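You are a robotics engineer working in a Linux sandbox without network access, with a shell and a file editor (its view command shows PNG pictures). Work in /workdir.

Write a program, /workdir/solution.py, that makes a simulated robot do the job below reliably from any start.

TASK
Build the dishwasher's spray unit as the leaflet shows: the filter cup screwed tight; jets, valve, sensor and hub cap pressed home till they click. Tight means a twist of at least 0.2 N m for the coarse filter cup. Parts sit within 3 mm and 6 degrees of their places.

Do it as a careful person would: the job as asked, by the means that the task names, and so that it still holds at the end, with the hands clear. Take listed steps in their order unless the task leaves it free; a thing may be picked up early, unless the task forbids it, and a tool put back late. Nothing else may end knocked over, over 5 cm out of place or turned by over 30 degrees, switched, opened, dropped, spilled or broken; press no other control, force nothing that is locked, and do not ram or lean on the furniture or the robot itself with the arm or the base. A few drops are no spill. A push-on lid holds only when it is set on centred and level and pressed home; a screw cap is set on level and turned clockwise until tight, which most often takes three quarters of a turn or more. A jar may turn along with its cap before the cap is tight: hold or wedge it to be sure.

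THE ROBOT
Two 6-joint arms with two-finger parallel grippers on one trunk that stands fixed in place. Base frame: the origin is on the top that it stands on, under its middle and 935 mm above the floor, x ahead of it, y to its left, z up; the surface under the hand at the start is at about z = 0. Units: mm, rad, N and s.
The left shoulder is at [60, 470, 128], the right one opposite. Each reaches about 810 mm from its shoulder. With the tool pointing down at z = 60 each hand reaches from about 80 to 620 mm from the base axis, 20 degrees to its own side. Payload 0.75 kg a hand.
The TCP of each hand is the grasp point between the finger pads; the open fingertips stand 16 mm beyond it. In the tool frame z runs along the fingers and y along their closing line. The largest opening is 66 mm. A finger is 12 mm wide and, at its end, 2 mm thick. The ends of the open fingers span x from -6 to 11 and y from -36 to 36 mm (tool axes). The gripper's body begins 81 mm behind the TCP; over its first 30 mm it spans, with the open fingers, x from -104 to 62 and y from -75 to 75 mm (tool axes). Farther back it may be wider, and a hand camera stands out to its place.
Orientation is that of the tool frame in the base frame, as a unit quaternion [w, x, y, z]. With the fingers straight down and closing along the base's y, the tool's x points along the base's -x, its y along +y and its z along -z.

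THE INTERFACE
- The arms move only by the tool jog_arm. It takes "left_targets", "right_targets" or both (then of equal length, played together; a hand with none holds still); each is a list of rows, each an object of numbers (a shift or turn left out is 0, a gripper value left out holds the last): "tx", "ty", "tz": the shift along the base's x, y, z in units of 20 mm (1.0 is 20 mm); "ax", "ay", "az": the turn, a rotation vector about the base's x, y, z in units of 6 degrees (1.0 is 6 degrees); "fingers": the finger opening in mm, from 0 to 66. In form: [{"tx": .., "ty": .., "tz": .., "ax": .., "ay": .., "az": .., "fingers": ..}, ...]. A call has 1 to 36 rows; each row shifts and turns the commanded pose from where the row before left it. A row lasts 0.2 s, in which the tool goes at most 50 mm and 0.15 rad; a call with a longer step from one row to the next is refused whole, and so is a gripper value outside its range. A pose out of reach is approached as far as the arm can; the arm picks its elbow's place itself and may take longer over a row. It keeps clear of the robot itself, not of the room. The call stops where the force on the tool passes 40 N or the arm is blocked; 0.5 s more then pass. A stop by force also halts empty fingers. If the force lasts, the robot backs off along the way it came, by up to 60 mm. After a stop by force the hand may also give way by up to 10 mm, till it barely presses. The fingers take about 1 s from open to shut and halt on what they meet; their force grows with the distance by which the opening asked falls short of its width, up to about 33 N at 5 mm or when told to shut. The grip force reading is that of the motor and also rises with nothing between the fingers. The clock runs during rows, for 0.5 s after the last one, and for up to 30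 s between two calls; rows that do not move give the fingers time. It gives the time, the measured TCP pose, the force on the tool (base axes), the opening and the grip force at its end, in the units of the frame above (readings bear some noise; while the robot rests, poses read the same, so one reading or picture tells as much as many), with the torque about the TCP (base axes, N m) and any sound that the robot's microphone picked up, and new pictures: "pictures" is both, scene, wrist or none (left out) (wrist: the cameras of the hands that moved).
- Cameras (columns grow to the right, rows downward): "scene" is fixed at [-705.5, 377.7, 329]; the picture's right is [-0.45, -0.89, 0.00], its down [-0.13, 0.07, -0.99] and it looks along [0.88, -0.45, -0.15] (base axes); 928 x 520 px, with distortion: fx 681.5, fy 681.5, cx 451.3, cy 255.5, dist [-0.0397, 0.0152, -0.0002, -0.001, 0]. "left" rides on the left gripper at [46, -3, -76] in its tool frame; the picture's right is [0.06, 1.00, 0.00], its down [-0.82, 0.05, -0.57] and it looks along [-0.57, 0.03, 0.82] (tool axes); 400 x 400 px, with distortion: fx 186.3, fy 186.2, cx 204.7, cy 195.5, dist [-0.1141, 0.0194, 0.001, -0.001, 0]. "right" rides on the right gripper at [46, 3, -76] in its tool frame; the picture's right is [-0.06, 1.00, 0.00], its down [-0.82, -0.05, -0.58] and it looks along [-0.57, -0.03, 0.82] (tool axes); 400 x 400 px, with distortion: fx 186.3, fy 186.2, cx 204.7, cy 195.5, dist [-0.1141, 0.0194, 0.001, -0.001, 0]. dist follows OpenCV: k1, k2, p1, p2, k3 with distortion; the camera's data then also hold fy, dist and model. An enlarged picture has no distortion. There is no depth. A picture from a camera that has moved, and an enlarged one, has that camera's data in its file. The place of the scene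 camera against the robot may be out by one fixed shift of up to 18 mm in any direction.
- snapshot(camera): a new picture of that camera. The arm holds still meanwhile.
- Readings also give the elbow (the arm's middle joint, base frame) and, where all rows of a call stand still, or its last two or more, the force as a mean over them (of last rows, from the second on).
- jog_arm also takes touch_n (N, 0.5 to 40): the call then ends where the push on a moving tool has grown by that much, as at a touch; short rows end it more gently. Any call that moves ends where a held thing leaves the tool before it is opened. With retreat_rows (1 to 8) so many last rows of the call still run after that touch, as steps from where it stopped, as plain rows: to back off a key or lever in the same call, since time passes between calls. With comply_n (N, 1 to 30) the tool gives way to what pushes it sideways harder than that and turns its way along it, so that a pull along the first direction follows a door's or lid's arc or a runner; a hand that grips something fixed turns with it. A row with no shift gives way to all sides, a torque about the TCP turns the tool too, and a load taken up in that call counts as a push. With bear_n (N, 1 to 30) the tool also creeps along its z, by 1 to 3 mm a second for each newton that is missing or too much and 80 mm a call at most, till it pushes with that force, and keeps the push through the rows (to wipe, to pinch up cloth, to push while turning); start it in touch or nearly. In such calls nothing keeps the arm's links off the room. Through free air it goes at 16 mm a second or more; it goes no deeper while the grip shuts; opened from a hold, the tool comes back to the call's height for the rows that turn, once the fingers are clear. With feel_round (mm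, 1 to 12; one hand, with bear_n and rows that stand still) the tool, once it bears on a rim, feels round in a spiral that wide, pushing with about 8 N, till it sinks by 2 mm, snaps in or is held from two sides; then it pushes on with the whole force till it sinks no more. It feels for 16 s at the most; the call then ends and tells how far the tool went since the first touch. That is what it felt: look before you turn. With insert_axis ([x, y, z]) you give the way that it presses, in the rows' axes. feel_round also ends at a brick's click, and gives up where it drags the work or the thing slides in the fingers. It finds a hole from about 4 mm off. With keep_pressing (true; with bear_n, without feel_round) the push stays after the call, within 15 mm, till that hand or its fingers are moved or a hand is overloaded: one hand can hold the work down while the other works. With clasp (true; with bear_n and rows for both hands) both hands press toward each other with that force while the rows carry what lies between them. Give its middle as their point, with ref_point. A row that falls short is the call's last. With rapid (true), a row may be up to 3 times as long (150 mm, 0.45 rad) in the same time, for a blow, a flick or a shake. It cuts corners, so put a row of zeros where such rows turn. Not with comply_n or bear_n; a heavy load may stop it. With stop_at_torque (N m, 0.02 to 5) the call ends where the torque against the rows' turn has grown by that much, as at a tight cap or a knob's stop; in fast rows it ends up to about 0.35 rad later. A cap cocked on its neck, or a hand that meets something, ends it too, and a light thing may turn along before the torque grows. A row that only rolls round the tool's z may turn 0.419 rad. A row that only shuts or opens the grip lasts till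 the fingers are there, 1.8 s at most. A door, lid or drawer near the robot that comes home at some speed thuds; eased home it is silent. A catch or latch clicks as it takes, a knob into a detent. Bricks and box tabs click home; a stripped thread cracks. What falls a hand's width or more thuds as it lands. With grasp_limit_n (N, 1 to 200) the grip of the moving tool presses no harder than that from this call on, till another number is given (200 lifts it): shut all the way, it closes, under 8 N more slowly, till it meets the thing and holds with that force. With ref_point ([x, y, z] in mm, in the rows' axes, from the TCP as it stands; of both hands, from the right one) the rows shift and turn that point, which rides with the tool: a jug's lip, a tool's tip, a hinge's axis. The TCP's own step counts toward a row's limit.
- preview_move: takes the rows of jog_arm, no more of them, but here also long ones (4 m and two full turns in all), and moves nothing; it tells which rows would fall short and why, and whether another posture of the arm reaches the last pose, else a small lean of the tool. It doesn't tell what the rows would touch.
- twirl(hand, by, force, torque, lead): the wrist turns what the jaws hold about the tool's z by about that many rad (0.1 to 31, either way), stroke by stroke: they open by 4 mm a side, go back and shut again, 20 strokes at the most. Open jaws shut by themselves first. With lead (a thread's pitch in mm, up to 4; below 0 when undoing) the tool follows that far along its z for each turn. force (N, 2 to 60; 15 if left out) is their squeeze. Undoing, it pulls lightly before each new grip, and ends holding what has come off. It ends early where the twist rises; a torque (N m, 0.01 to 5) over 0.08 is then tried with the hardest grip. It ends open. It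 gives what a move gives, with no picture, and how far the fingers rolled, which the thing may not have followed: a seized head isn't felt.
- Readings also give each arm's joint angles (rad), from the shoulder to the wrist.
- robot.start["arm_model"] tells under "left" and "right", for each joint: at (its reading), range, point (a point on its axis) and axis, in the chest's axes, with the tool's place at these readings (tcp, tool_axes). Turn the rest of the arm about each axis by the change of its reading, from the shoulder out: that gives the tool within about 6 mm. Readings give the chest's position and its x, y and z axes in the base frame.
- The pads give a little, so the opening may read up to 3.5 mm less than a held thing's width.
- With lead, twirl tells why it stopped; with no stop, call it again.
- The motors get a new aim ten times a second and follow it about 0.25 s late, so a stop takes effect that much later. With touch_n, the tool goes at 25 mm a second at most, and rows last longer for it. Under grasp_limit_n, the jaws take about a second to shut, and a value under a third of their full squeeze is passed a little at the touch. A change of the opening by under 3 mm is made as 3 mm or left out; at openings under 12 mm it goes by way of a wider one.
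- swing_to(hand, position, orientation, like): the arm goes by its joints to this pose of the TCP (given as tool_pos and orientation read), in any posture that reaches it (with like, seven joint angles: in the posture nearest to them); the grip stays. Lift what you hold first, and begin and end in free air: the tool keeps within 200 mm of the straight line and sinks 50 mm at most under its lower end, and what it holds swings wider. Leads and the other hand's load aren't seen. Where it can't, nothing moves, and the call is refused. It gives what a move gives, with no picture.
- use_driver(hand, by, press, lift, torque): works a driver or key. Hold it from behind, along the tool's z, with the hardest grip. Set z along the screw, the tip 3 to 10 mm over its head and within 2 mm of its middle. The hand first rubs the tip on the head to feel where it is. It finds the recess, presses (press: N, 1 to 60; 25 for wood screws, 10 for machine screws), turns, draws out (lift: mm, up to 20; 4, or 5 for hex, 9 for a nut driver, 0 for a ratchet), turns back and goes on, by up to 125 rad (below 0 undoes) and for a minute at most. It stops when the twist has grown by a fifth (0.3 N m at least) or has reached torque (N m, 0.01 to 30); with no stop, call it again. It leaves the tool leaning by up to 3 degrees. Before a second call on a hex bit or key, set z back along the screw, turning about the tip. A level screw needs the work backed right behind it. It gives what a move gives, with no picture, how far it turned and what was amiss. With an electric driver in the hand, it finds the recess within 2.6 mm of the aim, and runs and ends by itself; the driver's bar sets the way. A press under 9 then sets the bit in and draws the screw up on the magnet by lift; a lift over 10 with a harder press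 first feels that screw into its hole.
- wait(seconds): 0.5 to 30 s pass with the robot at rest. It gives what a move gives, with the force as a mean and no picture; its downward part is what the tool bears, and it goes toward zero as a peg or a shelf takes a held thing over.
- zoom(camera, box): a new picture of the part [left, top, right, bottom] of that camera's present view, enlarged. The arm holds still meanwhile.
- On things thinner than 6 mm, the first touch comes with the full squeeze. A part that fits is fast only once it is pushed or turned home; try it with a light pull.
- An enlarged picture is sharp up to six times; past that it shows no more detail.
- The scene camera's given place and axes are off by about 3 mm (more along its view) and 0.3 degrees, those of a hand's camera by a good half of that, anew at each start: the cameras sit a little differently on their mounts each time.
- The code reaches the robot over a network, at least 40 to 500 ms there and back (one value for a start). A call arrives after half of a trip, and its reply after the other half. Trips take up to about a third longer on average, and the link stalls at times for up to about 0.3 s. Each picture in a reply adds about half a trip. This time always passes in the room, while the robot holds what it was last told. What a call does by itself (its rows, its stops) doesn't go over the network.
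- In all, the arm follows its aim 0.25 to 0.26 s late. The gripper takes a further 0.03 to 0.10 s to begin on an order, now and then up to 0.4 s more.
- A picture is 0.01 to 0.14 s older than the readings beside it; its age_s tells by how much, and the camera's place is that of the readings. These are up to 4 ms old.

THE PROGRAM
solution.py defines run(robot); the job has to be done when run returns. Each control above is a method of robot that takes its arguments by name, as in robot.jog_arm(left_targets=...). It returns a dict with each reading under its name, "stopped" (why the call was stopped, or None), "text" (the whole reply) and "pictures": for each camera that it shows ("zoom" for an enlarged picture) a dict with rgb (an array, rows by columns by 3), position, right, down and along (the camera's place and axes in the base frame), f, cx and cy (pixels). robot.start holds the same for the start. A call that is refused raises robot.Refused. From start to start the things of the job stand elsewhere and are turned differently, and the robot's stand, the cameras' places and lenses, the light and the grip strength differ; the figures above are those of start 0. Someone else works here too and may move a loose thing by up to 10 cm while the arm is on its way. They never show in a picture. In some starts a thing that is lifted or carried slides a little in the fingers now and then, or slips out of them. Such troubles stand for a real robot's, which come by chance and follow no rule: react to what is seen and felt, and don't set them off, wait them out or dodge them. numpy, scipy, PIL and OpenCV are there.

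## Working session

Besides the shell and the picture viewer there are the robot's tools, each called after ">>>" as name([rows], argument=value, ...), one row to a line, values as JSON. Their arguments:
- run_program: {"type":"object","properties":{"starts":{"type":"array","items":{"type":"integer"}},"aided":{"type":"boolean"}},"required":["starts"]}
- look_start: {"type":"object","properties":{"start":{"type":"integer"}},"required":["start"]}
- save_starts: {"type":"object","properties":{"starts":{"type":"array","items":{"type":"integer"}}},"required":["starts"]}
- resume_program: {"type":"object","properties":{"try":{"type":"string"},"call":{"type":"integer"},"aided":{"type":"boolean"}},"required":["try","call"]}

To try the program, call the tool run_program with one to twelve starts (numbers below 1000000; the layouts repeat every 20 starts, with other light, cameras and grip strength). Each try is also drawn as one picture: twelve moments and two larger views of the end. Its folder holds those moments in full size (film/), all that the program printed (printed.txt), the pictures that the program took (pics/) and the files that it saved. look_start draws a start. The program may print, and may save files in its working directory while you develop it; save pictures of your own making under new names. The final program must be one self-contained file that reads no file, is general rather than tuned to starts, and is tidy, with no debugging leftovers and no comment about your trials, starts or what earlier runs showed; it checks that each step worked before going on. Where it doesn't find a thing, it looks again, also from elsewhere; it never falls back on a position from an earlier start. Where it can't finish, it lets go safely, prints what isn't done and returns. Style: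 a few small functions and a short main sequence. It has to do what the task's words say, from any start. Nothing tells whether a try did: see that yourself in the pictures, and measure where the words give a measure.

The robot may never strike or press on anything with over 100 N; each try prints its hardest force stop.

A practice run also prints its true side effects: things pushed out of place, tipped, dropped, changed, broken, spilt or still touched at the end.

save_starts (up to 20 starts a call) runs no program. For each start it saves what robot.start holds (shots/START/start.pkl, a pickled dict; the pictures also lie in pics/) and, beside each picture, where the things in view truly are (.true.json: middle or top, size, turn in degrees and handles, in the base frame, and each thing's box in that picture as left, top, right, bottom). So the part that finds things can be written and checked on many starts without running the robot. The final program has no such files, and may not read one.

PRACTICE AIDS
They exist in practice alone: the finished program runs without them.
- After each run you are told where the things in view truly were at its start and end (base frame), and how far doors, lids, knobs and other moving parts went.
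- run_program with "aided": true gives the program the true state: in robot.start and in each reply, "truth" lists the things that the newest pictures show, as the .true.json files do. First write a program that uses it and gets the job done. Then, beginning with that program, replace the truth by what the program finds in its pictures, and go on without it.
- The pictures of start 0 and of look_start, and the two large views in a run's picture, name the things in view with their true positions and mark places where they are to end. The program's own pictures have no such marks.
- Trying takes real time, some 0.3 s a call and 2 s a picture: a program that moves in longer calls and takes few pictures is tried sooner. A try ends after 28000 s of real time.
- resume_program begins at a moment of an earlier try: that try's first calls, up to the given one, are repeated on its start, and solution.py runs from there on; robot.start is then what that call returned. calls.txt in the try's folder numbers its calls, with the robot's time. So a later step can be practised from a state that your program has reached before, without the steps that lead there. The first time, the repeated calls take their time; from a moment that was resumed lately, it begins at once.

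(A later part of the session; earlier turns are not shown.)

>>> run_program(starts=[64,65,66,67,71,75,77,78,68,69,70,72])

```text
start 64: the program ran to its end; ended at 1135 s after 652 calls; force stops 0; side effects: none; picture: runs/036_start64/film.png
truly, at the start (base frame, mm): dishwasher sump middle [274.0, -114.0, 67.0], turned -89.0 degrees; fine filter tube middle [416.0, -303.0, 23.0], turned 115.0 degrees; flat strainer middle [406.0, -478.0, 10.0], turned -80.0 degrees; hub seal middle [336.0, 255.0, 4.0], turned 172.0 degrees; bearing ring middle [235.0, -463.0, 5.0], turned -86.0 degrees; bare spray arm middle [523.0, -258.0, 9.0], turned -91.0 degrees; thrust ring middle [346.0, -311.0, 4.0], turned 73.0 degrees; drain check valve middle [226.0, 105.0, 12.0], turned -76.0 degrees; water sensor middle [352.0, 73.0, 10.0], turned 177.0 degrees; coarse filter cup middle [265.0, -348.0, 26.0], turned 51.0 degrees; wash jet middle [462.0, -41.0, 7.0], turned 11.0 degrees; wash jet middle [306.0, 66.0, 7.0], turned 115.0 degrees; wash jet middle [275.0, 104.0, 7.0], turned -6.0 degrees; drive jet middle [304.0, 173.0, 7.0], turned 19.0 degrees; wash jet middle [343.0, 163.0, 7.0], turned 65.0 degrees; wash jet middle [457.0, -158.0, 7.0], turned 140.0 degrees
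truly, at the end (base frame, mm): dishwasher sump middle [273.0, -114.0, 67.0], turned -89.0 degrees; fine filter tube middle [278.0, -171.0, 35.0], turned 140.0 degrees; flat strainer middle [277.0, -132.0, 55.0], turned -89.0 degrees; hub seal middle [275.0, -89.0, 86.0], turned 38.0 degrees; bearing ring middle [345.0, -292.0, 10.0], turned -40.0 degrees; bare spray arm middle [523.0, -258.0, 9.0], turned -91.0 degrees; thrust ring middle [346.0, -311.0, 4.0], turned 73.0 degrees; drain check valve middle [239.0, -26.0, 57.0], turned -75.0 degrees; water sensor middle [321.0, -25.0, 59.0], turned -23.0 degrees; coarse filter cup middle [277.0, -171.0, 47.0], turned -109.0 degrees; wash jet middle [462.0, -41.0, 7.0], turned 11.0 degrees; wash jet middle [306.0, 66.0, 7.0], turned 115.0 degrees; wash jet middle [275.0, 104.0, 7.0], turned -6.0 degrees; drive jet middle [304.0, 173.0, 7.0], turned 19.0 degrees; wash jet middle [343.0, 163.0, 7.0], turned 65.0 degrees; wash jet middle [394.0, 279.0, 7.0], turned -83.0 degrees
Not done: bearing ring, spray arm, thrust ring, hub cap, wash jet, wash jet, wash jet, wash jet, wash jet, wash jet, drive jet, drive jet

start 65: the program ran to its end; ended at 2470 s after 1281 calls; force stops 0; side effects: none; picture: runs/036_start65/film.png
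truly, at the start (base frame, mm): dishwasher sump middle [289.0, -125.0, 67.0], turned -17.0 degrees; fine filter tube middle [277.0, -278.0, 23.0], turned -89.0 degrees; flat strainer middle [389.0, -432.0, 10.0], turned -87.0 degrees; hub seal middle [376.0, 69.0, 4.0], turned -6.0 degrees; bearing ring middle [233.0, -474.0, 5.0], turned -93.0 degrees; bare spray arm middle [495.0, -239.0, 9.0], turned -92.0 degrees; thrust ring middle [411.0, -287.0, 4.0], turned 108.0 degrees; drain check valve middle [229.0, 42.0, 12.0], turned -88.0 degrees; water sensor middle [283.0, 35.0, 10.0], turned 134.0 degrees; coarse filter cup middle [287.0, -383.0, 26.0], turned 15.0 degrees; wash jet middle [413.0, 13.0, 7.0], turned 112.0 degrees; wash jet middle [354.0, 142.0, 7.0], turned -108.0 degrees; wash jet middle [287.0, 186.0, 7.0], turned 77.0 degrees; drive jet middle [334.0, 325.0, 7.0], turned -169.0 degrees; wash jet middle [346.0, 228.0, 7.0], turned 124.0 degrees; wash jet middle [347.0, 188.0, 7.0], turned 119.0 degrees
truly, at the end (base frame, mm): dishwasher sump middle [289.0, -127.0, 67.0], turned -18.0 degrees; fine filter tube middle [345.0, -141.0, 35.0], turned -107.0 degrees; flat strainer middle [307.0, -130.0, 55.0], turned -18.0 degrees; bare spray arm middle [267.0, -116.0, 109.0], turned 161.0 degrees; thrust ring middle [266.0, -116.0, 122.0], turned 123.0 degrees; drain check valve middle [195.0, -131.0, 58.0], turned -106.0 degrees; water sensor middle [219.0, -53.0, 59.0], turned -146.0 degrees; coarse filter cup middle [345.0, -141.0, 47.0], turned -22.0 degrees; wash jet middle [380.0, -156.0, 122.0], turned 41.0 degrees; wash jet middle [186.0, -88.0, 123.0], turned 48.0 degrees; drive jet middle [413.0, -167.0, 122.0], turned -63.0 degrees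; wash jet middle [347.0, -144.0, 122.0], turned -3.0 degrees; wash jet middle [219.0, -100.0, 123.0], turned 86.0 degrees; drive jet middle [120.0, -65.0, 123.0], turned 55.0 degrees; hub cap middle [267.0, -116.0, 135.0], turned -17.0 degrees; spray unit leaflet middle [657.0, -315.0, 133.0], turned -95.0 degrees
The spray unit is built.

start 66: the program ran to its end; ended at 2279 s after 1066 calls; force stops 0; side effects: none; picture: runs/036_start66/film.png
truly, at the start (base frame, mm): dishwasher sump middle [247.0, -92.0, 67.0], turned 43.0 degrees; fine filter tube middle [334.0, -267.0, 23.0], turned -87.0 degrees; flat strainer middle [384.0, -433.0, 10.0], turned -92.0 degrees; hub seal middle [309.0, 124.0, 4.0], turned 90.0 degrees; bearing ring middle [241.0, -468.0, 5.0], turned -67.0 degrees; bare spray arm middle [492.0, -198.0, 9.0], turned -91.0 degrees; thrust ring middle [429.0, -219.0, 4.0], turned 166.0 degrees; drain check valve middle [223.0, 87.0, 12.0], turned -89.0 degrees; water sensor middle [330.0, 198.0, 10.0], turned -123.0 degrees; coarse filter cup middle [245.0, -375.0, 26.0], turned 112.0 degrees; wash jet middle [307.0, 306.0, 7.0], turned 34.0 degrees; wash jet middle [407.0, 15.0, 7.0], turned 28.0 degrees; wash jet middle [385.0, 104.0, 7.0], turned 6.0 degrees; drive jet middle [263.0, 164.0, 7.0], turned 160.0 degrees; wash jet middle [265.0, 83.0, 7.0], turned 23.0 degrees; wash jet middle [406.0, -59.0, 7.0], turned -6.0 degrees
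truly, at the end (base frame, mm): dishwasher sump middle [247.0, -93.0, 67.0], turned 43.0 degrees; flat strainer middle [257.0, -77.0, 55.0], turned 43.0 degrees; bare spray arm middle [226.0, -107.0, 109.0], turned -138.0 degrees; thrust ring middle [225.0, -107.0, 122.0], turned -175.0 degrees; drain check valve middle [204.0, -177.0, 57.0], turned 44.0 degrees; water sensor middle [148.0, -117.0, 59.0], turned 37.0 degrees; coarse filter cup middle [286.0, -51.0, 47.0], turned 5.0 degrees; drive jet middle [341.0, -3.0, 123.0], turned 85.0 degrees; wash jet middle [315.0, -27.0, 123.0], turned 70.0 degrees; wash jet middle [188.0, -141.0, 123.0], turned 134.0 degrees; hub cap middle [226.0, -107.0, 135.0], turned -176.0 degrees; dish rack middle [600.0, 200.0, 62.0], turned 90.0 degrees; spray unit leaflet middle [692.0, -275.0, 133.0], turned -81.0 degrees
truly, parts that move: island plate cabinet top drawer slides from 0 (shut) to 450 (open) mm: 0 at the start, 0 to 0 on the way, 0 at the end; island pot cabinet upper drawer slides from 0 (shut) to 450 (open) mm: 0 at the start, 0 to 0 on the way, 0 at the end
The spray unit is built.

start 67: the program ran to its end; ended at 782 s after 420 calls; force stops 0; side effects: none; picture: runs/036_start67/film.png
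truly, at the start (base frame, mm): dishwasher sump middle [291.0, -112.0, 67.0], turned -89.0 degrees; fine filter tube middle [320.0, -272.0, 23.0], turned 104.0 degrees; flat strainer middle [423.0, -473.0, 10.0], turned -94.0 degrees; hub seal middle [357.0, 60.0, 4.0], turned -21.0 degrees; bearing ring middle [235.0, -466.0, 5.0], turned -100.0 degrees; bare spray arm middle [495.0, -205.0, 9.0], turned -91.0 degrees; thrust ring middle [412.0, -265.0, 4.0], turned -80.0 degrees; drain check valve middle [229.0, 87.0, 12.0], turned -96.0 degrees; water sensor middle [293.0, 100.0, 10.0], turned -64.0 degrees; coarse filter cup middle [226.0, -375.0, 26.0], turned 163.0 degrees; wash jet middle [314.0, 249.0, 7.0], turned -175.0 degrees; wash jet middle [300.0, 56.0, 7.0], turned 162.0 degrees; drive jet middle [379.0, 144.0, 7.0], turned -127.0 degrees; wash jet middle [322.0, 206.0, 7.0], turned -61.0 degrees; wash jet middle [324.0, 154.0, 7.0], turned 90.0 degrees; wash jet middle [274.0, 328.0, 7.0], turned 46.0 degrees
truly, at the end (base frame, mm): dishwasher sump middle [291.0, -112.0, 67.0], turned -89.0 degrees; fine filter tube middle [321.0, -341.0, 26.0], turned -158.0 degrees; flat strainer middle [423.0, -473.0, 10.0], turned -94.0 degrees; hub seal middle [357.0, 60.0, 4.0], turned -21.0 degrees; bearing ring middle [235.0, -466.0, 5.0], turned -100.0 degrees; bare spray arm middle [495.0, -205.0, 9.0], turned -91.0 degrees; drain check valve middle [257.0, -24.0, 57.0], turned -96.0 degrees; water sensor middle [339.0, -23.0, 59.0], turned 158.0 degrees; coarse filter cup middle [226.0, -375.0, 26.0], turned 163.0 degrees; wash jet middle [314.0, 249.0, 7.0], turned -175.0 degrees; wash jet middle [351.0, 2.0, 7.0], turned -108.0 degrees; drive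 jet middle [379.0, 144.0, 7.0], turned -127.0 degrees; wash jet middle [322.0, 206.0, 7.0], turned -61.0 degrees; wash jet middle [324.0, 154.0, 7.0], turned 90.0 degrees; wash jet middle [274.0, 328.0, 7.0], turned 46.0 degrees; drive jet middle [384.0, 249.0, 7.0], turned -99.0 degrees
Not done: filter tube, strainer, filter cup, hub seal, bearing ring, spray arm, thrust ring, hub cap, wash jet, wash jet, wash jet, wash jet, wash jet, wash jet, drive jet, drive jet

start 71: the program ran to its end; ended at 1633 s after 750 calls; force stops 0; side effects: none; picture: runs/036_start71/film.png
truly, at the start (base frame, mm): dishwasher sump middle [286.0, -87.0, 67.0], turned -89.0 degrees; fine filter tube middle [243.0, -330.0, 23.0], turned -77.0 degrees; flat strainer middle [409.0, -468.0, 10.0], turned -93.0 degrees; hub seal middle [369.0, 95.0, 4.0], turned -164.0 degrees; bearing ring middle [284.0, -246.0, 5.0], turned -176.0 degrees; bare spray arm middle [537.0, -245.0, 9.0], turned -91.0 degrees; thrust ring middle [431.0, -199.0, 4.0], turned -105.0 degrees; drain check valve middle [221.0, 74.0, 12.0], turned -70.0 degrees; water sensor middle [352.0, 220.0, 10.0], turned 59.0 degrees; coarse filter cup middle [213.0, -428.0, 26.0], turned -157.0 degrees; wash jet middle [262.0, 153.0, 7.0], turned 74.0 degrees; wash jet middle [110.0, 86.0, 7.0], turned -134.0 degrees; drive jet middle [268.0, 58.0, 7.0], turned 71.0 degrees; wash jet middle [398.0, 197.0, 7.0], turned -132.0 degrees; wash jet middle [267.0, 349.0, 7.0], turned -53.0 degrees; wash jet middle [463.0, -50.0, 7.0], turned 132.0 degrees
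truly, at the end (base frame, mm): dishwasher sump middle [286.0, -87.0, 67.0], turned -89.0 degrees; fine filter tube middle [290.0, -144.0, 35.0], turned -76.0 degrees; flat strainer middle [289.0, -104.0, 55.0], turned -89.0 degrees; hub seal middle [289.0, -62.0, 86.0], turned 102.0 degrees; bearing ring middle [289.0, -62.0, 95.0], turned -176.0 degrees; bare spray arm middle [529.0, -245.0, 22.0], turned -82.0 degrees; thrust ring middle [431.0, -199.0, 4.0], turned -105.0 degrees; drain check valve middle [252.0, 2.0, 57.0], turned -69.0 degrees; water sensor middle [334.0, 3.0, 59.0], turned -168.0 degrees; coarse filter cup middle [290.0, -144.0, 47.0], turned 7.0 degrees; wash jet middle [104.0, -76.0, 7.0], turned -172.0 degrees; wash jet middle [262.0, 153.0, 7.0], turned 74.0 degrees; wash jet middle [110.0, 86.0, 7.0], turned -134.0 degrees; drive jet middle [291.0, 222.0, 7.0], turned 29.0 degrees; wash jet middle [262.0, 187.0, 7.0], turned -137.0 degrees; wash jet middle [267.0, 349.0, 7.0], turned -53.0 degrees
Not done: spray arm, thrust ring, hub cap, wash jet, wash jet, wash jet, wash jet, wash jet, wash jet, drive jet, drive jet

start 75: the program ran to its end; ended at 1340 s after 568 calls; force stops 0; side effects: none; picture: runs/036_start75/film.png
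truly, at the start (base frame, mm): dishwasher sump middle [223.0, -119.0, 67.0], turned -167.0 degrees; fine filter tube middle [269.0, -275.0, 23.0], turned 31.0 degrees; flat strainer middle [372.0, -435.0, 10.0], turned -99.0 degrees; hub seal middle [303.0, 71.0, 4.0], turned 9.0 degrees; bearing ring middle [259.0, -480.0, 5.0], turned -82.0 degrees; bare spray arm middle [495.0, -228.0, 9.0], turned -90.0 degrees; thrust ring middle [412.0, -250.0, 4.0], turned 33.0 degrees; drain check valve middle [222.0, 81.0, 12.0], turned -100.0 degrees; water sensor middle [369.0, 169.0, 10.0], turned -118.0 degrees; coarse filter cup middle [237.0, -381.0, 26.0], turned 158.0 degrees; wash jet middle [335.0, 26.0, 7.0], turned 38.0 degrees; wash jet middle [325.0, 191.0, 7.0], turned -2.0 degrees; wash jet middle [48.0, 220.0, 7.0], turned -110.0 degrees; drive jet middle [392.0, -75.0, 7.0], turned 81.0 degrees; wash jet middle [388.0, -14.0, 7.0], turned -147.0 degrees; wash jet middle [368.0, 104.0, 7.0], turned 170.0 degrees
truly, at the end (base frame, mm): dishwasher sump middle [223.0, -119.0, 67.0], turned -167.0 degrees; fine filter tube middle [168.0, -135.0, 35.0], turned 44.0 degrees; flat strainer middle [334.0, -239.0, 36.0], turned 95.0 degrees; hub seal middle [303.0, 71.0, 4.0], turned 9.0 degrees; bearing ring middle [259.0, -480.0, 5.0], turned -82.0 degrees; bare spray arm middle [495.0, -228.0, 9.0], turned -90.0 degrees; thrust ring middle [412.0, -250.0, 4.0], turned 33.0 degrees; drain check valve middle [302.0, -67.0, 57.0], turned 115.0 degrees; water sensor middle [321.0, -147.0, 59.0], turned 61.0 degrees; coarse filter cup middle [237.0, -381.0, 26.0], turned 158.0 degrees; wash jet middle [335.0, 26.0, 7.0], turned 38.0 degrees; wash jet middle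 [325.0, 191.0, 7.0], turned -2.0 degrees; wash jet middle [48.0, 220.0, 7.0], turned -110.0 degrees; drive jet middle [392.0, -75.0, 7.0], turned 81.0 degrees; wash jet middle [388.0, -14.0, 7.0], turned -147.0 degrees; wash jet middle [368.0, 104.0, 7.0], turned 170.0 degrees
Not done: strainer, filter cup, hub seal, bearing ring, spray arm, thrust ring, hub cap, wash jet, wash jet, wash jet, wash jet, wash jet, wash jet, drive jet, drive jet

start 77: the program ran to its end; ended at 1875 s after 925 calls; force stops 0; side effects: none; picture: runs/036_start77/film.png
truly, at the start (base frame, mm): dishwasher sump middle [269.0, -121.0, 67.0], turned -75.0 degrees; fine filter tube middle [299.0, -302.0, 23.0], turned -68.0 degrees; flat strainer middle [397.0, -462.0, 10.0], turned 178.0 degrees; hub seal middle [392.0, 43.0, 4.0], turned -176.0 degrees; bearing ring middle [249.0, -469.0, 5.0], turned -88.0 degrees; bare spray arm middle [495.0, -204.0, 9.0], turned -85.0 degrees; thrust ring middle [335.0, 44.0, 4.0], turned 4.0 degrees; drain check valve middle [229.0, 119.0, 12.0], turned -74.0 degrees; water sensor middle [282.0, 61.0, 10.0], turned -134.0 degrees; coarse filter cup middle [243.0, -394.0, 35.0], turned -67.0 degrees; wash jet middle [266.0, 127.0, 7.0], turned 0.0 degrees; wash jet middle [260.0, 330.0, 7.0], turned 119.0 degrees; drive jet middle [373.0, 94.0, 7.0], turned 151.0 degrees; wash jet middle [245.0, 173.0, 7.0], turned 60.0 degrees; wash jet middle [396.0, 144.0, 7.0], turned 60.0 degrees; wash jet middle [290.0, 207.0, 7.0], turned 31.0 degrees
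truly, at the end (base frame, mm): dishwasher sump middle [268.0, -122.0, 67.0], turned -76.0 degrees; fine filter tube middle [285.0, -176.0, 35.0], turned -53.0 degrees; flat strainer middle [276.0, -137.0, 55.0], turned -76.0 degrees; bare spray arm middle [265.0, -97.0, 109.0], turned -75.0 degrees; thrust ring middle [265.0, -97.0, 122.0], turned 42.0 degrees; water sensor middle [294.0, -24.0, 59.0], turned 168.0 degrees; coarse filter cup middle [285.0, -176.0, 47.0], turned -27.0 degrees; wash jet middle [253.0, -49.0, 123.0], turned 91.0 degrees; wash jet middle [287.0, -180.0, 123.0], turned -63.0 degrees; drive jet middle [226.0, 53.0, 123.0], turned 157.0 degrees; wash jet middle [244.0, -15.0, 123.0], turned 27.0 degrees; wash jet middle [296.0, -213.0, 123.0], turned 41.0 degrees; drive jet middle [305.0, -247.0, 123.0], turned 17.0 degrees; hub cap middle [265.0, -97.0, 135.0], turned 123.0 degrees; dish rack middle [600.0, 200.0, 62.0], turned 90.0 degrees; spray unit leaflet middle [671.0, -303.0, 133.0], turned -89.0 degrees
truly, parts that move: island pot cabinet upper drawer slides from 0 (shut) to 450 (open) mm: 0 at the start, 0 to 0 on the way, 0 at the end
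The spray unit is built.

start 78: the program ran to its end; ended at 1809 s after 790 calls; force stops 0; side effects: none; picture: runs/036_start78/film.png
truly, at the start (base frame, mm): dishwasher sump middle [254.0, -106.0, 67.0], turned 94.0 degrees; fine filter tube middle [429.0, -207.0, 23.0], turned -168.0 degrees; flat strainer middle [394.0, -451.0, 10.0], turned -81.0 degrees; hub seal middle [248.0, 184.0, 4.0], turned 30.0 degrees; bearing ring middle [449.0, -327.0, 5.0], turned 101.0 degrees; bare spray arm middle [527.0, -232.0, 9.0], turned -85.0 degrees; thrust ring middle [288.0, -269.0, 4.0], turned -133.0 degrees; drain check valve middle [225.0, 118.0, 12.0], turned -84.0 degrees; water sensor middle [368.0, 170.0, 10.0], turned 63.0 degrees; coarse filter cup middle [237.0, -423.0, 35.0], turned -88.0 degrees; wash jet middle [414.0, 319.0, 7.0], turned -62.0 degrees; wash jet middle [405.0, -15.0, 7.0], turned -178.0 degrees; wash jet middle [391.0, 56.0, 7.0], turned -37.0 degrees; drive jet middle [306.0, 158.0, 7.0], turned -1.0 degrees; wash jet middle [379.0, 251.0, 7.0], turned -56.0 degrees; wash jet middle [318.0, 47.0, 7.0], turned 104.0 degrees
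truly, at the end (base frame, mm): dishwasher sump middle [253.0, -106.0, 67.0], turned 95.0 degrees; fine filter tube middle [245.0, -49.0, 35.0], turned -141.0 degrees; flat strainer middle [248.0, -89.0, 55.0], turned 95.0 degrees; bare spray arm middle [251.0, -131.0, 109.0], turned -85.0 degrees; thrust ring middle [349.0, -255.0, 12.0], turned -130.0 degrees; drain check valve middle [293.0, -192.0, 58.0], turned 79.0 degrees; water sensor middle [211.0, -199.0, 59.0], turned 140.0 degrees; coarse filter cup middle [245.0, -50.0, 47.0], turned -53.0 degrees; wash jet middle [153.0, 178.0, 7.0], turned 121.0 degrees; wash jet middle [405.0, -15.0, 7.0], turned -178.0 degrees; wash jet middle [391.0, 56.0, 7.0], turned -37.0 degrees; drive jet middle [306.0, 158.0, 7.0], turned -1.0 degrees; wash jet middle [242.0, 226.0, 9.0], turned -31.0 degrees; wash jet middle [200.0, 138.0, 7.0], turned 30.0 degrees; wash jet middle [306.0, 298.0, 7.0], turned 96.0 degrees; drive jet middle [389.0, -87.0, 7.0], turned 15.0 degrees
Not done: thrust ring, hub cap, wash jet, wash jet, wash jet, wash jet, wash jet, wash jet, drive jet, drive jet

start 68: the program ran to its end; ended at 2106 s after 1091 calls; force stops 1, the hardest at 40 N; side effects: none; picture: runs/036_start68/film.png
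truly, at the start (base frame, mm): dishwasher sump middle [248.0, -79.0, 67.0], turned -104.0 degrees; fine filter tube middle [326.0, -269.0, 23.0], turned 126.0 degrees; flat strainer middle [373.0, -462.0, 10.0], turned -73.0 degrees; hub seal middle [402.0, 326.0, 4.0], turned 49.0 degrees; bearing ring middle [233.0, -489.0, 5.0], turned -141.0 degrees; bare spray arm middle [493.0, -230.0, 9.0], turned -91.0 degrees; thrust ring middle [413.0, -248.0, 4.0], turned -33.0 degrees; drain check valve middle [222.0, 78.0, 12.0], turned -98.0 degrees; water sensor middle [283.0, 224.0, 10.0], turned 104.0 degrees; coarse filter cup middle [266.0, -275.0, 26.0], turned -13.0 degrees; wash jet middle [297.0, 299.0, 7.0], turned 137.0 degrees; wash jet middle [362.0, 146.0, 7.0], turned 26.0 degrees; drive jet middle [266.0, 132.0, 7.0], turned 163.0 degrees; wash jet middle [379.0, 9.0, 7.0], turned 151.0 degrees; wash jet middle [392.0, 243.0, 7.0], turned -144.0 degrees; wash jet middle [408.0, -147.0, 7.0], turned -33.0 degrees
truly, at the end (base frame, mm): dishwasher sump middle [247.0, -80.0, 67.0], turned -104.0 degrees; fine filter tube middle [237.0, -136.0, 35.0], turned 134.0 degrees; flat strainer middle [247.0, -98.0, 55.0], turned -104.0 degrees; bare spray arm middle [257.0, -56.0, 109.0], turned 77.0 degrees; thrust ring middle [257.0, -57.0, 122.0], turned -2.0 degrees; drain check valve middle [238.0, 14.0, 57.0], turned -68.0 degrees; water sensor middle [317.0, -6.0, 59.0], turned 76.0 degrees; coarse filter cup middle [237.0, -136.0, 47.0], turned 9.0 degrees; wash jet middle [237.0, -139.0, 122.0], turned -121.0 degrees; wash jet middle [276.0, 26.0, 123.0], turned 161.0 degrees; wash jet middle [245.0, -105.0, 123.0], turned -52.0 degrees; drive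 jet middle [293.0, 94.0, 123.0], turned 54.0 degrees; wash jet middle [285.0, 60.0, 123.0], turned -50.0 degrees; wash jet middle [268.0, -8.0, 123.0], turned -42.0 degrees; wash jet middle [229.0, -173.0, 122.0], turned 43.0 degrees; drive jet middle [221.0, -207.0, 122.0], turned 15.0 degrees
The spray unit is built.

start 69: the program ran to its end; ended at 2769 s after 1273 calls; force stops 0; side effects: none; picture: runs/036_start69/film.png
truly, at the start (base frame, mm): dishwasher sump middle [261.0, -129.0, 67.0], turned -169.0 degrees; fine filter tube middle [381.0, -303.0, 23.0], turned 126.0 degrees; flat strainer middle [391.0, -450.0, 10.0], turned -85.0 degrees; hub seal middle [246.0, 265.0, 4.0], turned -94.0 degrees; bearing ring middle [240.0, -456.0, 5.0], turned -92.0 degrees; bare spray arm middle [508.0, -216.0, 9.0], turned -85.0 degrees; thrust ring middle [434.0, -175.0, 4.0], turned -50.0 degrees; drain check valve middle [226.0, 42.0, 12.0], turned -72.0 degrees; water sensor middle [308.0, 33.0, 10.0], turned -63.0 degrees; coarse filter cup middle [258.0, -392.0, 35.0], turned -90.0 degrees; wash jet middle [412.0, -115.0, 7.0], turned -153.0 degrees; wash jet middle [334.0, 157.0, 7.0], turned 23.0 degrees; wash jet middle [290.0, 333.0, 7.0], turned 113.0 degrees; drive jet middle [375.0, 0.0, 7.0], turned -176.0 degrees; wash jet middle [363.0, 48.0, 7.0], turned 51.0 degrees; wash jet middle [232.0, 115.0, 7.0], turned 68.0 degrees
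truly, at the end (base frame, mm): dishwasher sump middle [257.0, -135.0, 67.0], turned -170.0 degrees; fine filter tube middle [202.0, -147.0, 35.0], turned 158.0 degrees; flat strainer middle [241.0, -140.0, 55.0], turned -170.0 degrees; hub seal middle [282.0, -134.0, 86.0], turned 73.0 degrees; bearing ring middle [283.0, -134.0, 95.0], turned -14.0 degrees; bare spray arm middle [283.0, -133.0, 109.0], turned 10.0 degrees; thrust ring middle [283.0, -134.0, 122.0], turned 95.0 degrees; drain check valve middle [339.0, -86.0, 58.0], turned -64.0 degrees; water sensor middle [353.0, -168.0, 59.0], turned -13.0 degrees; coarse filter cup middle [201.0, -148.0, 47.0], turned -58.0 degrees; wash jet middle [233.0, -142.0, 122.0], turned 169.0 degrees; wash jet middle [332.0, -125.0, 123.0], turned 108.0 degrees; wash jet middle [164.0, -153.0, 122.0], turned 126.0 degrees; drive jet middle [152.0, 42.0, 7.0], turned 34.0 degrees; wash jet middle [391.0, 130.0, 7.0], turned 67.0 degrees; wash jet middle [401.0, -113.0, 123.0], turned 141.0 degrees
Not done: wash jet, drive jet, drive jet

start 70: the program ran to its end; ended at 628 s after 344 calls; force stops 0; side effects: none; picture: runs/036_start70/film.png
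truly, at the start (base frame, mm): dishwasher sump middle [247.0, -134.0, 67.0], turned 3.0 degrees; fine filter tube middle [332.0, -273.0, 23.0], turned -89.0 degrees; flat strainer middle [376.0, -434.0, 10.0], turned -96.0 degrees; hub seal middle [244.0, 228.0, 4.0], turned 147.0 degrees; bearing ring middle [257.0, -452.0, 5.0], turned -99.0 degrees; bare spray arm middle [505.0, -312.0, 9.0], turned -90.0 degrees; thrust ring middle [444.0, -134.0, 4.0], turned 55.0 degrees; drain check valve middle [228.0, 75.0, 12.0], turned -90.0 degrees; water sensor middle [334.0, 103.0, 10.0], turned 48.0 degrees; coarse filter cup middle [241.0, -336.0, 26.0], turned -127.0 degrees; wash jet middle [166.0, 17.0, 7.0], turned 42.0 degrees; wash jet middle [288.0, -23.0, 7.0], turned 10.0 degrees; wash jet middle [46.0, 130.0, 7.0], turned 134.0 degrees; drive jet middle [349.0, 184.0, 7.0], turned -124.0 degrees; wash jet middle [247.0, 33.0, 7.0], turned 80.0 degrees; wash jet middle [321.0, 19.0, 7.0], turned -59.0 degrees
truly, at the end (base frame, mm): dishwasher sump middle [247.0, -134.0, 67.0], turned 3.0 degrees; fine filter tube middle [332.0, -273.0, 23.0], turned -89.0 degrees; flat strainer middle [376.0, -434.0, 10.0], turned -96.0 degrees; hub seal middle [244.0, 228.0, 4.0], turned 147.0 degrees; bearing ring middle [257.0, -452.0, 5.0], turned -99.0 degrees; bare spray arm middle [505.0, -312.0, 9.0], turned -90.0 degrees; thrust ring middle [444.0, -134.0, 4.0], turned 55.0 degrees; drain check valve middle [59.0, -12.0, 10.0], turned 111.0 degrees; water sensor middle [155.0, -90.0, 59.0], turned 48.0 degrees; coarse filter cup middle [241.0, -336.0, 26.0], turned -127.0 degrees; wash jet middle [166.0, 17.0, 7.0], turned 42.0 degrees; wash jet middle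 [288.0, -23.0, 7.0], turned 10.0 degrees; wash jet middle [46.0, 130.0, 7.0], turned 134.0 degrees; drive jet middle [349.0, 184.0, 7.0], turned -124.0 degrees; wash jet middle [247.0, 33.0, 7.0], turned 80.0 degrees; wash jet middle [321.0, 19.0, 7.0], turned -59.0 degrees
Not done: valve, filter tube, strainer, filter cup, hub seal, bearing ring, spray arm, thrust ring, hub cap, wash jet, wash jet, wash jet, wash jet, wash jet, wash jet, drive jet, drive jet

start 72: the program ran to its end; ended at 912 s after 481 calls; force stops 0; side effects: none; picture: runs/036_start72/film.png
truly, at the start (base frame, mm): dishwasher sump middle [257.0, -123.0, 67.0], turned -100.0 degrees; fine filter tube middle [256.0, -412.0, 23.0], turned 79.0 degrees; flat strainer middle [399.0, -453.0, 10.0], turned -90.0 degrees; hub seal middle [291.0, 64.0, 4.0], turned -6.0 degrees; bearing ring middle [238.0, -319.0, 5.0], turned 82.0 degrees; bare spray arm middle [509.0, -251.0, 9.0], turned -91.0 degrees; thrust ring middle [327.0, -284.0, 4.0], turned 16.0 degrees; drain check valve middle [227.0, 58.0, 12.0], turned -88.0 degrees; water sensor middle [387.0, 321.0, 10.0], turned 169.0 degrees; coarse filter cup middle [392.0, -316.0, 26.0], turned -158.0 degrees; wash jet middle [362.0, 67.0, 7.0], turned 24.0 degrees; wash jet middle [400.0, 259.0, 7.0], turned -55.0 degrees; wash jet middle [168.0, 189.0, 7.0], turned 149.0 degrees; drive jet middle [410.0, -155.0, 7.0], turned 65.0 degrees; wash jet middle [242.0, 222.0, 7.0], turned 22.0 degrees; wash jet middle [249.0, 334.0, 7.0], turned 140.0 degrees
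truly, at the end (base frame, mm): dishwasher sump middle [257.0, -123.0, 67.0], turned -100.0 degrees; fine filter tube middle [251.0, -180.0, 35.0], turned 114.0 degrees; flat strainer middle [375.0, -359.0, 43.0], turned -102.0 degrees; hub seal middle [291.0, 64.0, 4.0], turned -6.0 degrees; bearing ring middle [238.0, -319.0, 5.0], turned 82.0 degrees; bare spray arm middle [509.0, -251.0, 9.0], turned -91.0 degrees; thrust ring middle [327.0, -284.0, 4.0], turned 16.0 degrees; drain check valve middle [241.0, -30.0, 57.0], turned -97.0 degrees; water sensor middle [322.0, -44.0, 59.0], turned 158.0 degrees; coarse filter cup middle [394.0, -317.0, 26.0], turned -158.0 degrees; wash jet middle [362.0, 67.0, 7.0], turned 24.0 degrees; wash jet middle [400.0, 259.0, 7.0], turned -55.0 degrees; wash jet middle [168.0, 189.0, 7.0], turned 149.0 degrees; drive jet middle [410.0, -155.0, 7.0], turned 65.0 degrees; wash jet middle [242.0, 222.0, 7.0], turned 22.0 degrees; wash jet middle [249.0, 334.0, 7.0], turned 140.0 degrees
Not done: strainer, filter cup, hub seal, bearing ring, spray arm, thrust ring, hub cap, wash jet, wash jet, wash jet, wash jet, wash jet, wash jet, drive jet, drive jet
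```

```bash
cd /workdir && bash build.sh && wc -l solution.py src/* && ls runs | tail -20 && cat build.sh && cat trb
```

```text
  1912 solution.py
   127 src/a_geom.py
   194 src/b_shape.py
   141 src/c_vision.py
   216 src/d_hand.py
   177 src/e_room.py
   134 src/f_find.py
   188 src/g_survey.py
   146 src/h_plan.py
   403 src/i_work.py
   100 src/j_main.py
    86 src/z_dev.py
  3824 total
031_start60
031_start61
031_start62
031_start63
032_start59
033_start54
034_start53
035_start53
036_start64
036_start65
036_start66
036_start67
036_start68
036_start69
036_start70
036_start71
036_start72
036_start75
036_start77
036_start78
# build.sh [checkpoint.pkl]
cd /workdir; (cat src/[a-w]_*.py; [ -n "$1" ] && echo "RESUME='$(realpath $1)'"; cat src/z_dev.py) > solution.py; python3 -m py_compile solution.py
#!/bin/bash
# tr BATCH : troubles of each try
for d in /workdir/runs/$1*; do echo "# ${d##*/} $(tail -1 $d/log.txt | tr -s ' ')"; grep -E "TROUBLE|pop|thud|crack|REFUSED" $d/log.txt | tr -s ' ' | sed -E 's/^ ?([0-9]+) [0-9.]+ (TROUBLE )?/\1 /' | cut -c1-${2:-100} | paste -sd';' ; grep -A60 CRASH $d/log.txt | grep -E "^ *File|Error" | tail -4 | tr -s ' ' | paste -sd' '; done | grep -v '^$'
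```

```bash
cd /workdir && cat src/j_main.py src/z_dev.py tools/stress2.py
```

```text
# ---------------------------------------------------------------- the job

def free_hands(bench):
    """Puts back what a hand still holds, and takes both hands out of the way."""
    for hand in bench.hands:
        if hand.held and not holds(hand, hand.held.shape.span(hand.grasp)):
            bench.loose.remove(hand.held)
            hand.held = None
        if not hand.held and hand.opening > 5:
            hand.grip(min(hand.opening + 10, 66))
    first, second = sorted(bench.hands, key=lambda hand: hand.opening < 5)
    with suppress(NoRoom):
        park(first)
    park(second)
    park(first)
    for hand in bench.hands:
        if hand.held:
            travel(hand, up(hand.picked_at @ hand.grasp, RISE))
            set_down(hand, hand.picked_at, hand.held.floor)
            park(hand)


def take_stock(bench, headings):
    """Frees the hands and looks for what is missing: the more setbacks in a row, the more thoroughly."""
    free_hands(bench)
    if not bench.sump:
        survey(bench, next(headings))
    elif bench.setbacks > 1 or any(map(bench.lacks, KIT)):
        search(bench, next(headings))
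        if bench.setbacks > 1:
            search_seats(bench)


def doubt_clicks(bench):
    """After a pop, the part that went in last and the hub cap have to be pressed again."""
    parts = [part for part in bench.sump.family()[1:] if part.seat.fit == 'click']
    for part in parts[-2:] if len(parts) > 3 else parts[-1:]:
        part.was_home, part.is_home, part.presses = part.was_home or part.is_home, False, 0


def make_way(bench, seat):
    """Does what eases the filling of this seat and of the later ones."""
    if norm((bench.sump.at - bench.site)[:2]) > 25 and not bench.fitted(SEAL):
        slide_back(bench)
        search(bench, 0)
    if seat.shape is ARM:
        clear_away(bench)
    if seat.guide is ARM and abs(arm_angle(bench)) > 10 * DEG:
        straighten_arm(bench)


def advance(bench):
    """Takes the next step of the leaflet. Tells whether the job is done."""
    if 'pop' in bench.heard:
        doubt_clicks(bench)
    bench.heard, bench.errand = '', None
    unfastened, seats = [part for part in bench.sump.family() if not part.is_home], next_seats(bench)
    log('=== step', checkpoint(bench))
    if unfastened:
        (screw_tight if unfastened[-1].seat.fit == 'screw' else press_home)(bench, unfastened[-1])
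    elif seats:
        if bench.setbacks < 5:
            make_way(bench, seats[0])
        bench.site = bench.sump.at
        install(bench, seats)
    else:
        straighten_arm(bench)
        free_hands(bench)
    return not (unfastened or seats or 'pop' in bench.heard)


def give_up(bench):
    for _ in range(3):
        with suppress(Trouble):
            free_hands(bench)
    done = [thing.seat for thing in bench.things if thing.is_home]
    print('Not done:', ', '.join(seat.shape.name for seat in SEATS if seat not in done) or 'turning the spray arm along the sump')


def run(robot):
    bench, headings = Bench(robot), cycle((0, 0, 0.8, -0.8))
    for _ in range(80):
        try:
            if bench.setbacks or not bench.sump:
                take_stock(bench, headings)
            if advance(bench):
                print('The spray unit is built.')
                return
            bench.setbacks = bench.daring = 0
        except Trouble as trouble:
            log('TROUBLE', trouble)
            if bench.errand:
                bench.errand[0].mishaps.append(bench.errand[1])
            bench.daring = min(bench.daring + 9 * isinstance(trouble, NoRoom), 27)
            bench.setbacks += 1
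            if bench.setbacks > 7:
                break
    give_up(bench)


# ================================================================ DEV ONLY
import os as _os, pickle as _pickle, time as _time, traceback as _tb
np.set_printoptions(precision=1, suppress=True, linewidth=200)
class _Dev:
    file = None; n = 0; clock = 0; calls = []
def log(*a):
    if _Dev.file is None: _Dev.file = open('log.txt', 'w')
    _Dev.file.write('%4d %6.1f ' % (_Dev.n, _Dev.clock) + ' '.join('%.2f' % x if isinstance(x, float) else str(x) for x in a) + '\n'); _Dev.file.flush()
def g6(a, b): return gap(a, b) * np.repeat((1, 1 / DEG), 3)
class _Spy:
    def __init__(s, robot): s.robot, s.start, s.Refused, s.last = robot, robot.start, robot.Refused, dict(robot.start)
    def __getattr__(s, name):
        def f(**kw):
            try: r = getattr(s.robot, name)(**kw)
            except s.Refused as e:
                log('REFUSED', name, e); raise
            _Dev.n += 1; s.last.update(r); _Dev.clock = s.last['clock']
            odd = [l for l in r['text'].split('\n') if not l.startswith(('left', 'right', 'clock', 'chest', 'head', 'taken', 'stops so far')) and 'times; it has' not in l]
            if odd or r['stopped']: log('   *', name, r['stopped'] or '', ' | '.join(odd)[:400])
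            _Dev.calls.append((name, kw, {k: v for k, v in r.items() if k not in ('pictures', 'text')}))
            return r
        return f
_look = Hand.look
def _look2(self, *a, **k):
    v = _look(self, *a, **k); v.n = _Dev.n; p, q, op = v.source
    _Dev.calls[-1][2]['view'] = dict(pic={k: x for k, x in p.items() if k != 'rgb'}, camera=v.camera, tool=v.tool, q=q, op=op, hand=self.name, fits=[])
    cv2.imwrite('v%04d.png' % v.n, p['rgb'][..., ::-1]); return v
Hand.look = _look2
_glide = Hand.glide
def _glide2(self, target, *a, **k):
    b = self.joints; lead = self.lead.copy(); r = _glide(self, target, *a, **k)
    _Dev.calls[-1][2]['glide'] = dict(hand=self.name, before=b, want=self.joints_at(target), got=self.joints, lead=lead, miss=g6(target, self.tool), caller=_tb.extract_stack()[-2].name); return r
Hand.glide = _glide2
_fit = fit
def fit(view, thing, doubt, search=0.0, others=()):
    F = _fit(view, thing, doubt, search, others)
    if hasattr(view, 'n'): _Dev.calls[view.n - 1][2]['view']['fits'].append((thing.shape.name, thing.pose, doubt, search, F.pose, F.score, F.count, [(o.shape.name, o.pose) for o in others]))
    return F
def tell(chain):
    return ' > '.join('%s%d' % (n.hand.name[0].upper() + 'e' * int(abs(n.grasp[2, 1]) > .5), round(np.arccos(-np.clip(n.grasp[2, 2], -1, 1)) / DEG)) if isinstance(n, Hold) else
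                      'seat%d' % n.seat.at[0] if n.seat else '(%d,%d,%s)' % (*n.middle[:2], '%d' % (bearing(n.axis) / DEG) if n.is_lying else 'up') for n in chain)
def crop(view, top):
    s = int(26 * view.scale(top)); cv2.imwrite('d%04d.png' % _Dev.n, cv2.resize(cv2.getRectSubPix(np.ascontiguousarray(view.source[0]['rgb'][..., ::-1]), (s, s), tuple(map(float, view.pixels(top)))), (96, 96), interpolation=cv2.INTER_AREA)); return ''
def after(hand, part):
    b = hand.bench; guide = b.fitted(part.seat.guide); v = hand.look(np.vstack([part.points + o for o in circle(0, 0, 0, 8)[::9]]))
    G = fit(v, guide, (1.5, 1.5, 1, .002, .002, .002), 3, [t for t in b.things if t is not guide]); P = part.seat.frame(G.pose); P = max(P @ spins(part.shape.spins), key=lambda f: f[:3, 0] @ part.pose[:3, 0])
    F = max(fit(v, Thing(part.shape, moved(P, np.r_[0, 0, 0, x, y, 0])), (.4, .4, .6, .1, .1, .001) if part.shape.disc else (1, 1, 2, .03, .03, .05), 0, [t for t in b.things if t is not part]) for x, y in ((0, 0), (.1, 0), (-.1, 0), (0, .1), (0, -.1))[:5 if part.shape.disc else 1])
    return '%.2f %d %s guide %.2f %d %s' % (F.score, F.count, g6(P, F.pose), G.score, G.count, g6(guide.pose, G.pose)[:3])
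def draw_map(b, V):
    im = cv2.cvtColor(np.clip(top_view(V, [], 10, LIGHT), 0, 255).astype(np.uint8), cv2.COLOR_GRAY2BGR); px = lambda p: ((p[:, :2] - COUNTER[0, 0, :2]) / CELL).round().astype(np.int32)
    u = px(b.clutter); im[u[:, 0], u[:, 1]] = np.c_[255 - b.clutter[:, 2] * .9, 0 * u[:, 0], b.clutter[:, 2] * .9]
    for p in b.things:
        for so in p.shape.solids: cv2.polylines(im, [cv2.convexHull(px(put(p.pose, so.corners()))[:, ::-1].copy())], True, (0, 255, 0))
    cv2.imwrite('map%04d.png' % _Dev.n, im[::-1, ::-1]); return [s.name for s in dict.fromkeys(KIT) if b.lacks(s)]
def _pack(t): return (t.shape.name, t.pose, t.floor, [_pack(x) for x in t.bears], t.seat and SEATS.index(t.seat) + 1, t.is_home, t.hinge, t.sureness)
def _unpack(d): return Thing(next(s for s in KIT + [SUMP] if s.name == d[0]), d[1], d[2], [_unpack(x) for x in d[3]], SEATS[d[4] - 1] if d[4] else None, d[5], False, *(d[6:] if len(d) > 7 else (None, 0.5 * any(d[6]))))
def checkpoint(b):
    if not _os.path.exists('start.pkl'): _pickle.dump(b.hands[0].robot.start, open('start.pkl', 'wb'))
    _pickle.dump((_pack(b.sump), [_pack(t) for t in b.loose], np.float16(b.clutter), [(h.errors, h.lead, h.aim, h.aim_is_known, h.command) for h in b.hands], {k: v for k, v in b.readings.items() if k != 'pictures'}), open('s%04d.pkl' % _Dev.n, 'wb'))
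    return 'cpu %.0f' % _time.process_time()
def restore(b, path):
    s, l, c, hs, rd = _pickle.load(open(path, 'rb')); b.sump, b.loose, b.clutter = _unpack(s), [_unpack(t) for t in l], c.astype(float); b.readings.update(rd); b.site = np.array(globals().get('SITE', b.sump.at), float)
    for h, x in zip(b.hands, hs): h.errors, h.lead, h.aim, h.aim_is_known, h.command = (*x, chain(h.side, x[2])[0])[:5]
_init = Bench.__init__
def _init2(self, robot):
    path = globals().get('RESUME')
    if path: robot.start = _pickle.load(open(_os.path.dirname(path) + '/start.pkl', 'rb')); _Dev.n = _Dev.n0 = int(path[-8:-4]); _Dev.calls += [('', {}, {})] * _Dev.n
    _init(self, robot)
    if path: restore(self, path)
    for t in self.things * bool(path):
        if t.hinge is None: t.hinge = min(self.hands, key=lambda h: norm(h.tool[:3, 3] - t.at)).tool[:3, 1]
Bench.__init__ = _init2
_advance = advance
def advance(b):
    _Dev.steps = getattr(_Dev, 'steps', 0) + 1
    return _Dev.steps > globals().get('STEPS', 999) or _advance(b)
_run = run
def run(robot):
    t = _time.time()
    try: _run(_Spy(robot))
    except Exception:
        log('CRASH', _tb.format_exc())
    finally:
        log('END real %.0f cpu %.0f' % (_time.time() - t, _time.process_time())); _pickle.dump(_Dev.calls, open('calls.pkl', 'wb'))
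_call = Hand.call
def _call2(self, control, **kw):
    if not hasattr(_Dev, 'rng'): _Dev.rng = np.random.default_rng(int(abs(self.robot.start['left_tool_pos'][0]) * 10) + int(abs(self.robot.start['right_tool_pos'][1]) * 1000))
    rows = kw.get(self.name + '_targets'); stack = [f.name for f in _tb.extract_stack()]
    if self.held and rows and len(rows) > 9 and 'travel' in stack and 'free_hands' not in stack and not self.bench.setbacks and _Dev.rng.random() < (.13 if self.held.shape.width < 15 else .22):
        k = int(_Dev.rng.integers(1, len(rows) - 3)); rows[k]['fingers'] = min(self.opening + 12, 66.0)
        log('DROP', self.held.shape.name, k, len(rows)); _call(self, control, **{self.name + '_targets': rows[:k + 3]})
        log('DROPPED at', self.held.middle); self.forget_aim(); raise Trouble('forced drop of ' + self.held.shape.name)
    return _call(self, control, **kw)
Hand.call = _call2
```

```bash
cd /workdir && ./trb 036 70
```

```text
# 036_start64  652 1135.1 END real 1233 cpu 143
82 forced drop of sensor;370 forced drop of bearing ring;410 the bearing ring is not where it was;450 the bearing ring is not to be found;490 the bearing ring is not to be found;528 the bearing ring is not where it was;567 the bearing ring is not where it was;607 the bearing ring is not to be found;645 the bearing ring is not where it was
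# 036_start65 1281 2470.4 END real 3136 cpu 387
123 * jog_arm heard: thud;123 forced drop of sensor;413 the bearing ring is not where it was;515 forced drop of thrust ring;636 * jog_arm heard: thud;636 forced drop of wash jet;815 forced drop of wash jet;931 * jog_arm heard: thud;931 forced drop of wash jet;1172 the spray arm is not where it was
# 036_start66 1066 2278.6 END real 2545 cpu 235
105 forced drop of sensor;150 the fingers do not get round the sensor;154 the right hand did not arrive;280 forced drop of filter tube;439 forced drop of hub seal;558 forced drop of bearing ring
# 036_start67  420 781.5 END real 812 cpu 117
137 forced drop of filter tube;175 the filter tube is not to be found;213 the filter tube is not where it was;253 the filter tube is not to be found;293 the filter tube is not to be found;333 the filter tube is not to be found;373 the filter tube is not to be found;413 the filter tube is not to be found
# 036_start68 1091 2105.6 END real 2424 cpu 249
162 * jog_arm heard: thud;162 forced drop of strainer;456 the wash jet is not where it was;597 * jog_arm heard: thud;597 forced drop of wash jet
# 036_start69 1273 2769.3 END real 2876 cpu 385
103 the sump is not where it was;124 the sump is not where it was;569 * jog_arm heard: thud;569 forced drop of spray arm;697 * jog_arm heard: thud;697 forced drop of wash jet;838 forced drop of wash jet;1049 no way to take the wash jet to its place;1052 no way to take the wash jet to its place;1086 no way to take the wash jet to its place;1122 no way to take the wash jet to its place;1158 no way to take the wash jet to its place;1194 no way to take the wash jet to its place;1230 no way to take the wash jet to its place;1266 no way to take the wash jet to its place
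# 036_start70  344 628.3 END real 680 cpu 105
107 forced drop of valve;146 stopped in row 15 (right hand): the arm was blocked (arm near the ;192 the fingers do not get round the valve;196 the left hand did not arrive;237 the right hand did not arrive;283 the fingers do not get round the valve;287 the left hand did not arrive;333 the fingers do not get round the valve
# 036_start71  750 1633.0 END real 1594 cpu 203
387 forced drop of wash jet;461 stopped in row 6 (right hand): the held thing left the tool; the c;516 the spray arm is not where it was;571 the spray arm is not to be found;625 the spray arm is not to be found;665 the spray arm is not to be found;703 the spray arm is not where it was;743 the spray arm is not to be found
# 036_start72  481 911.7 END real 885 cpu 115
83 * jog_arm heard: thud;83 forced drop of sensor;220 * jog_arm heard: thud;220 forced drop of strainer;258 no way to take the strainer to its place;294 no way to take the strainer to its place;330 no way to take the strainer to its place;366 no way to take the strainer to its place;402 no way to take the strainer to its place;438 no way to take the strainer to its place;474 no way to take the strainer to its place
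# 036_start75  568 1339.4 END real 1231 cpu 178
85 forced drop of sensor;181 forced drop of valve;291 * jog_arm heard: thud;291 forced drop of strainer;329 the strainer is not to be found;367 the strainer is not where it was;405 the strainer is not where it was;445 the strainer is not to be found;485 the strainer is not to be found;523 the strainer is not where it was;561 the strainer is not where it was
# 036_start77  925 1875.0 END real 2240 cpu 251
433 forced drop of hub cap
# 036_start78  790 1808.3 END real 1664 cpu 192
251 * jog_arm heard: thud;251 forced drop of hub seal;389 forced drop of thrust ring;515 forced drop of thrust ring;555 the thrust ring is not where it was;593 the thrust ring is not where it was;631 the thrust ring is not where it was;669 the thrust ring is not where it was;707 the thrust ring is not where it was;745 the thrust ring is not where it was;783 the thrust ring is not where it was
```

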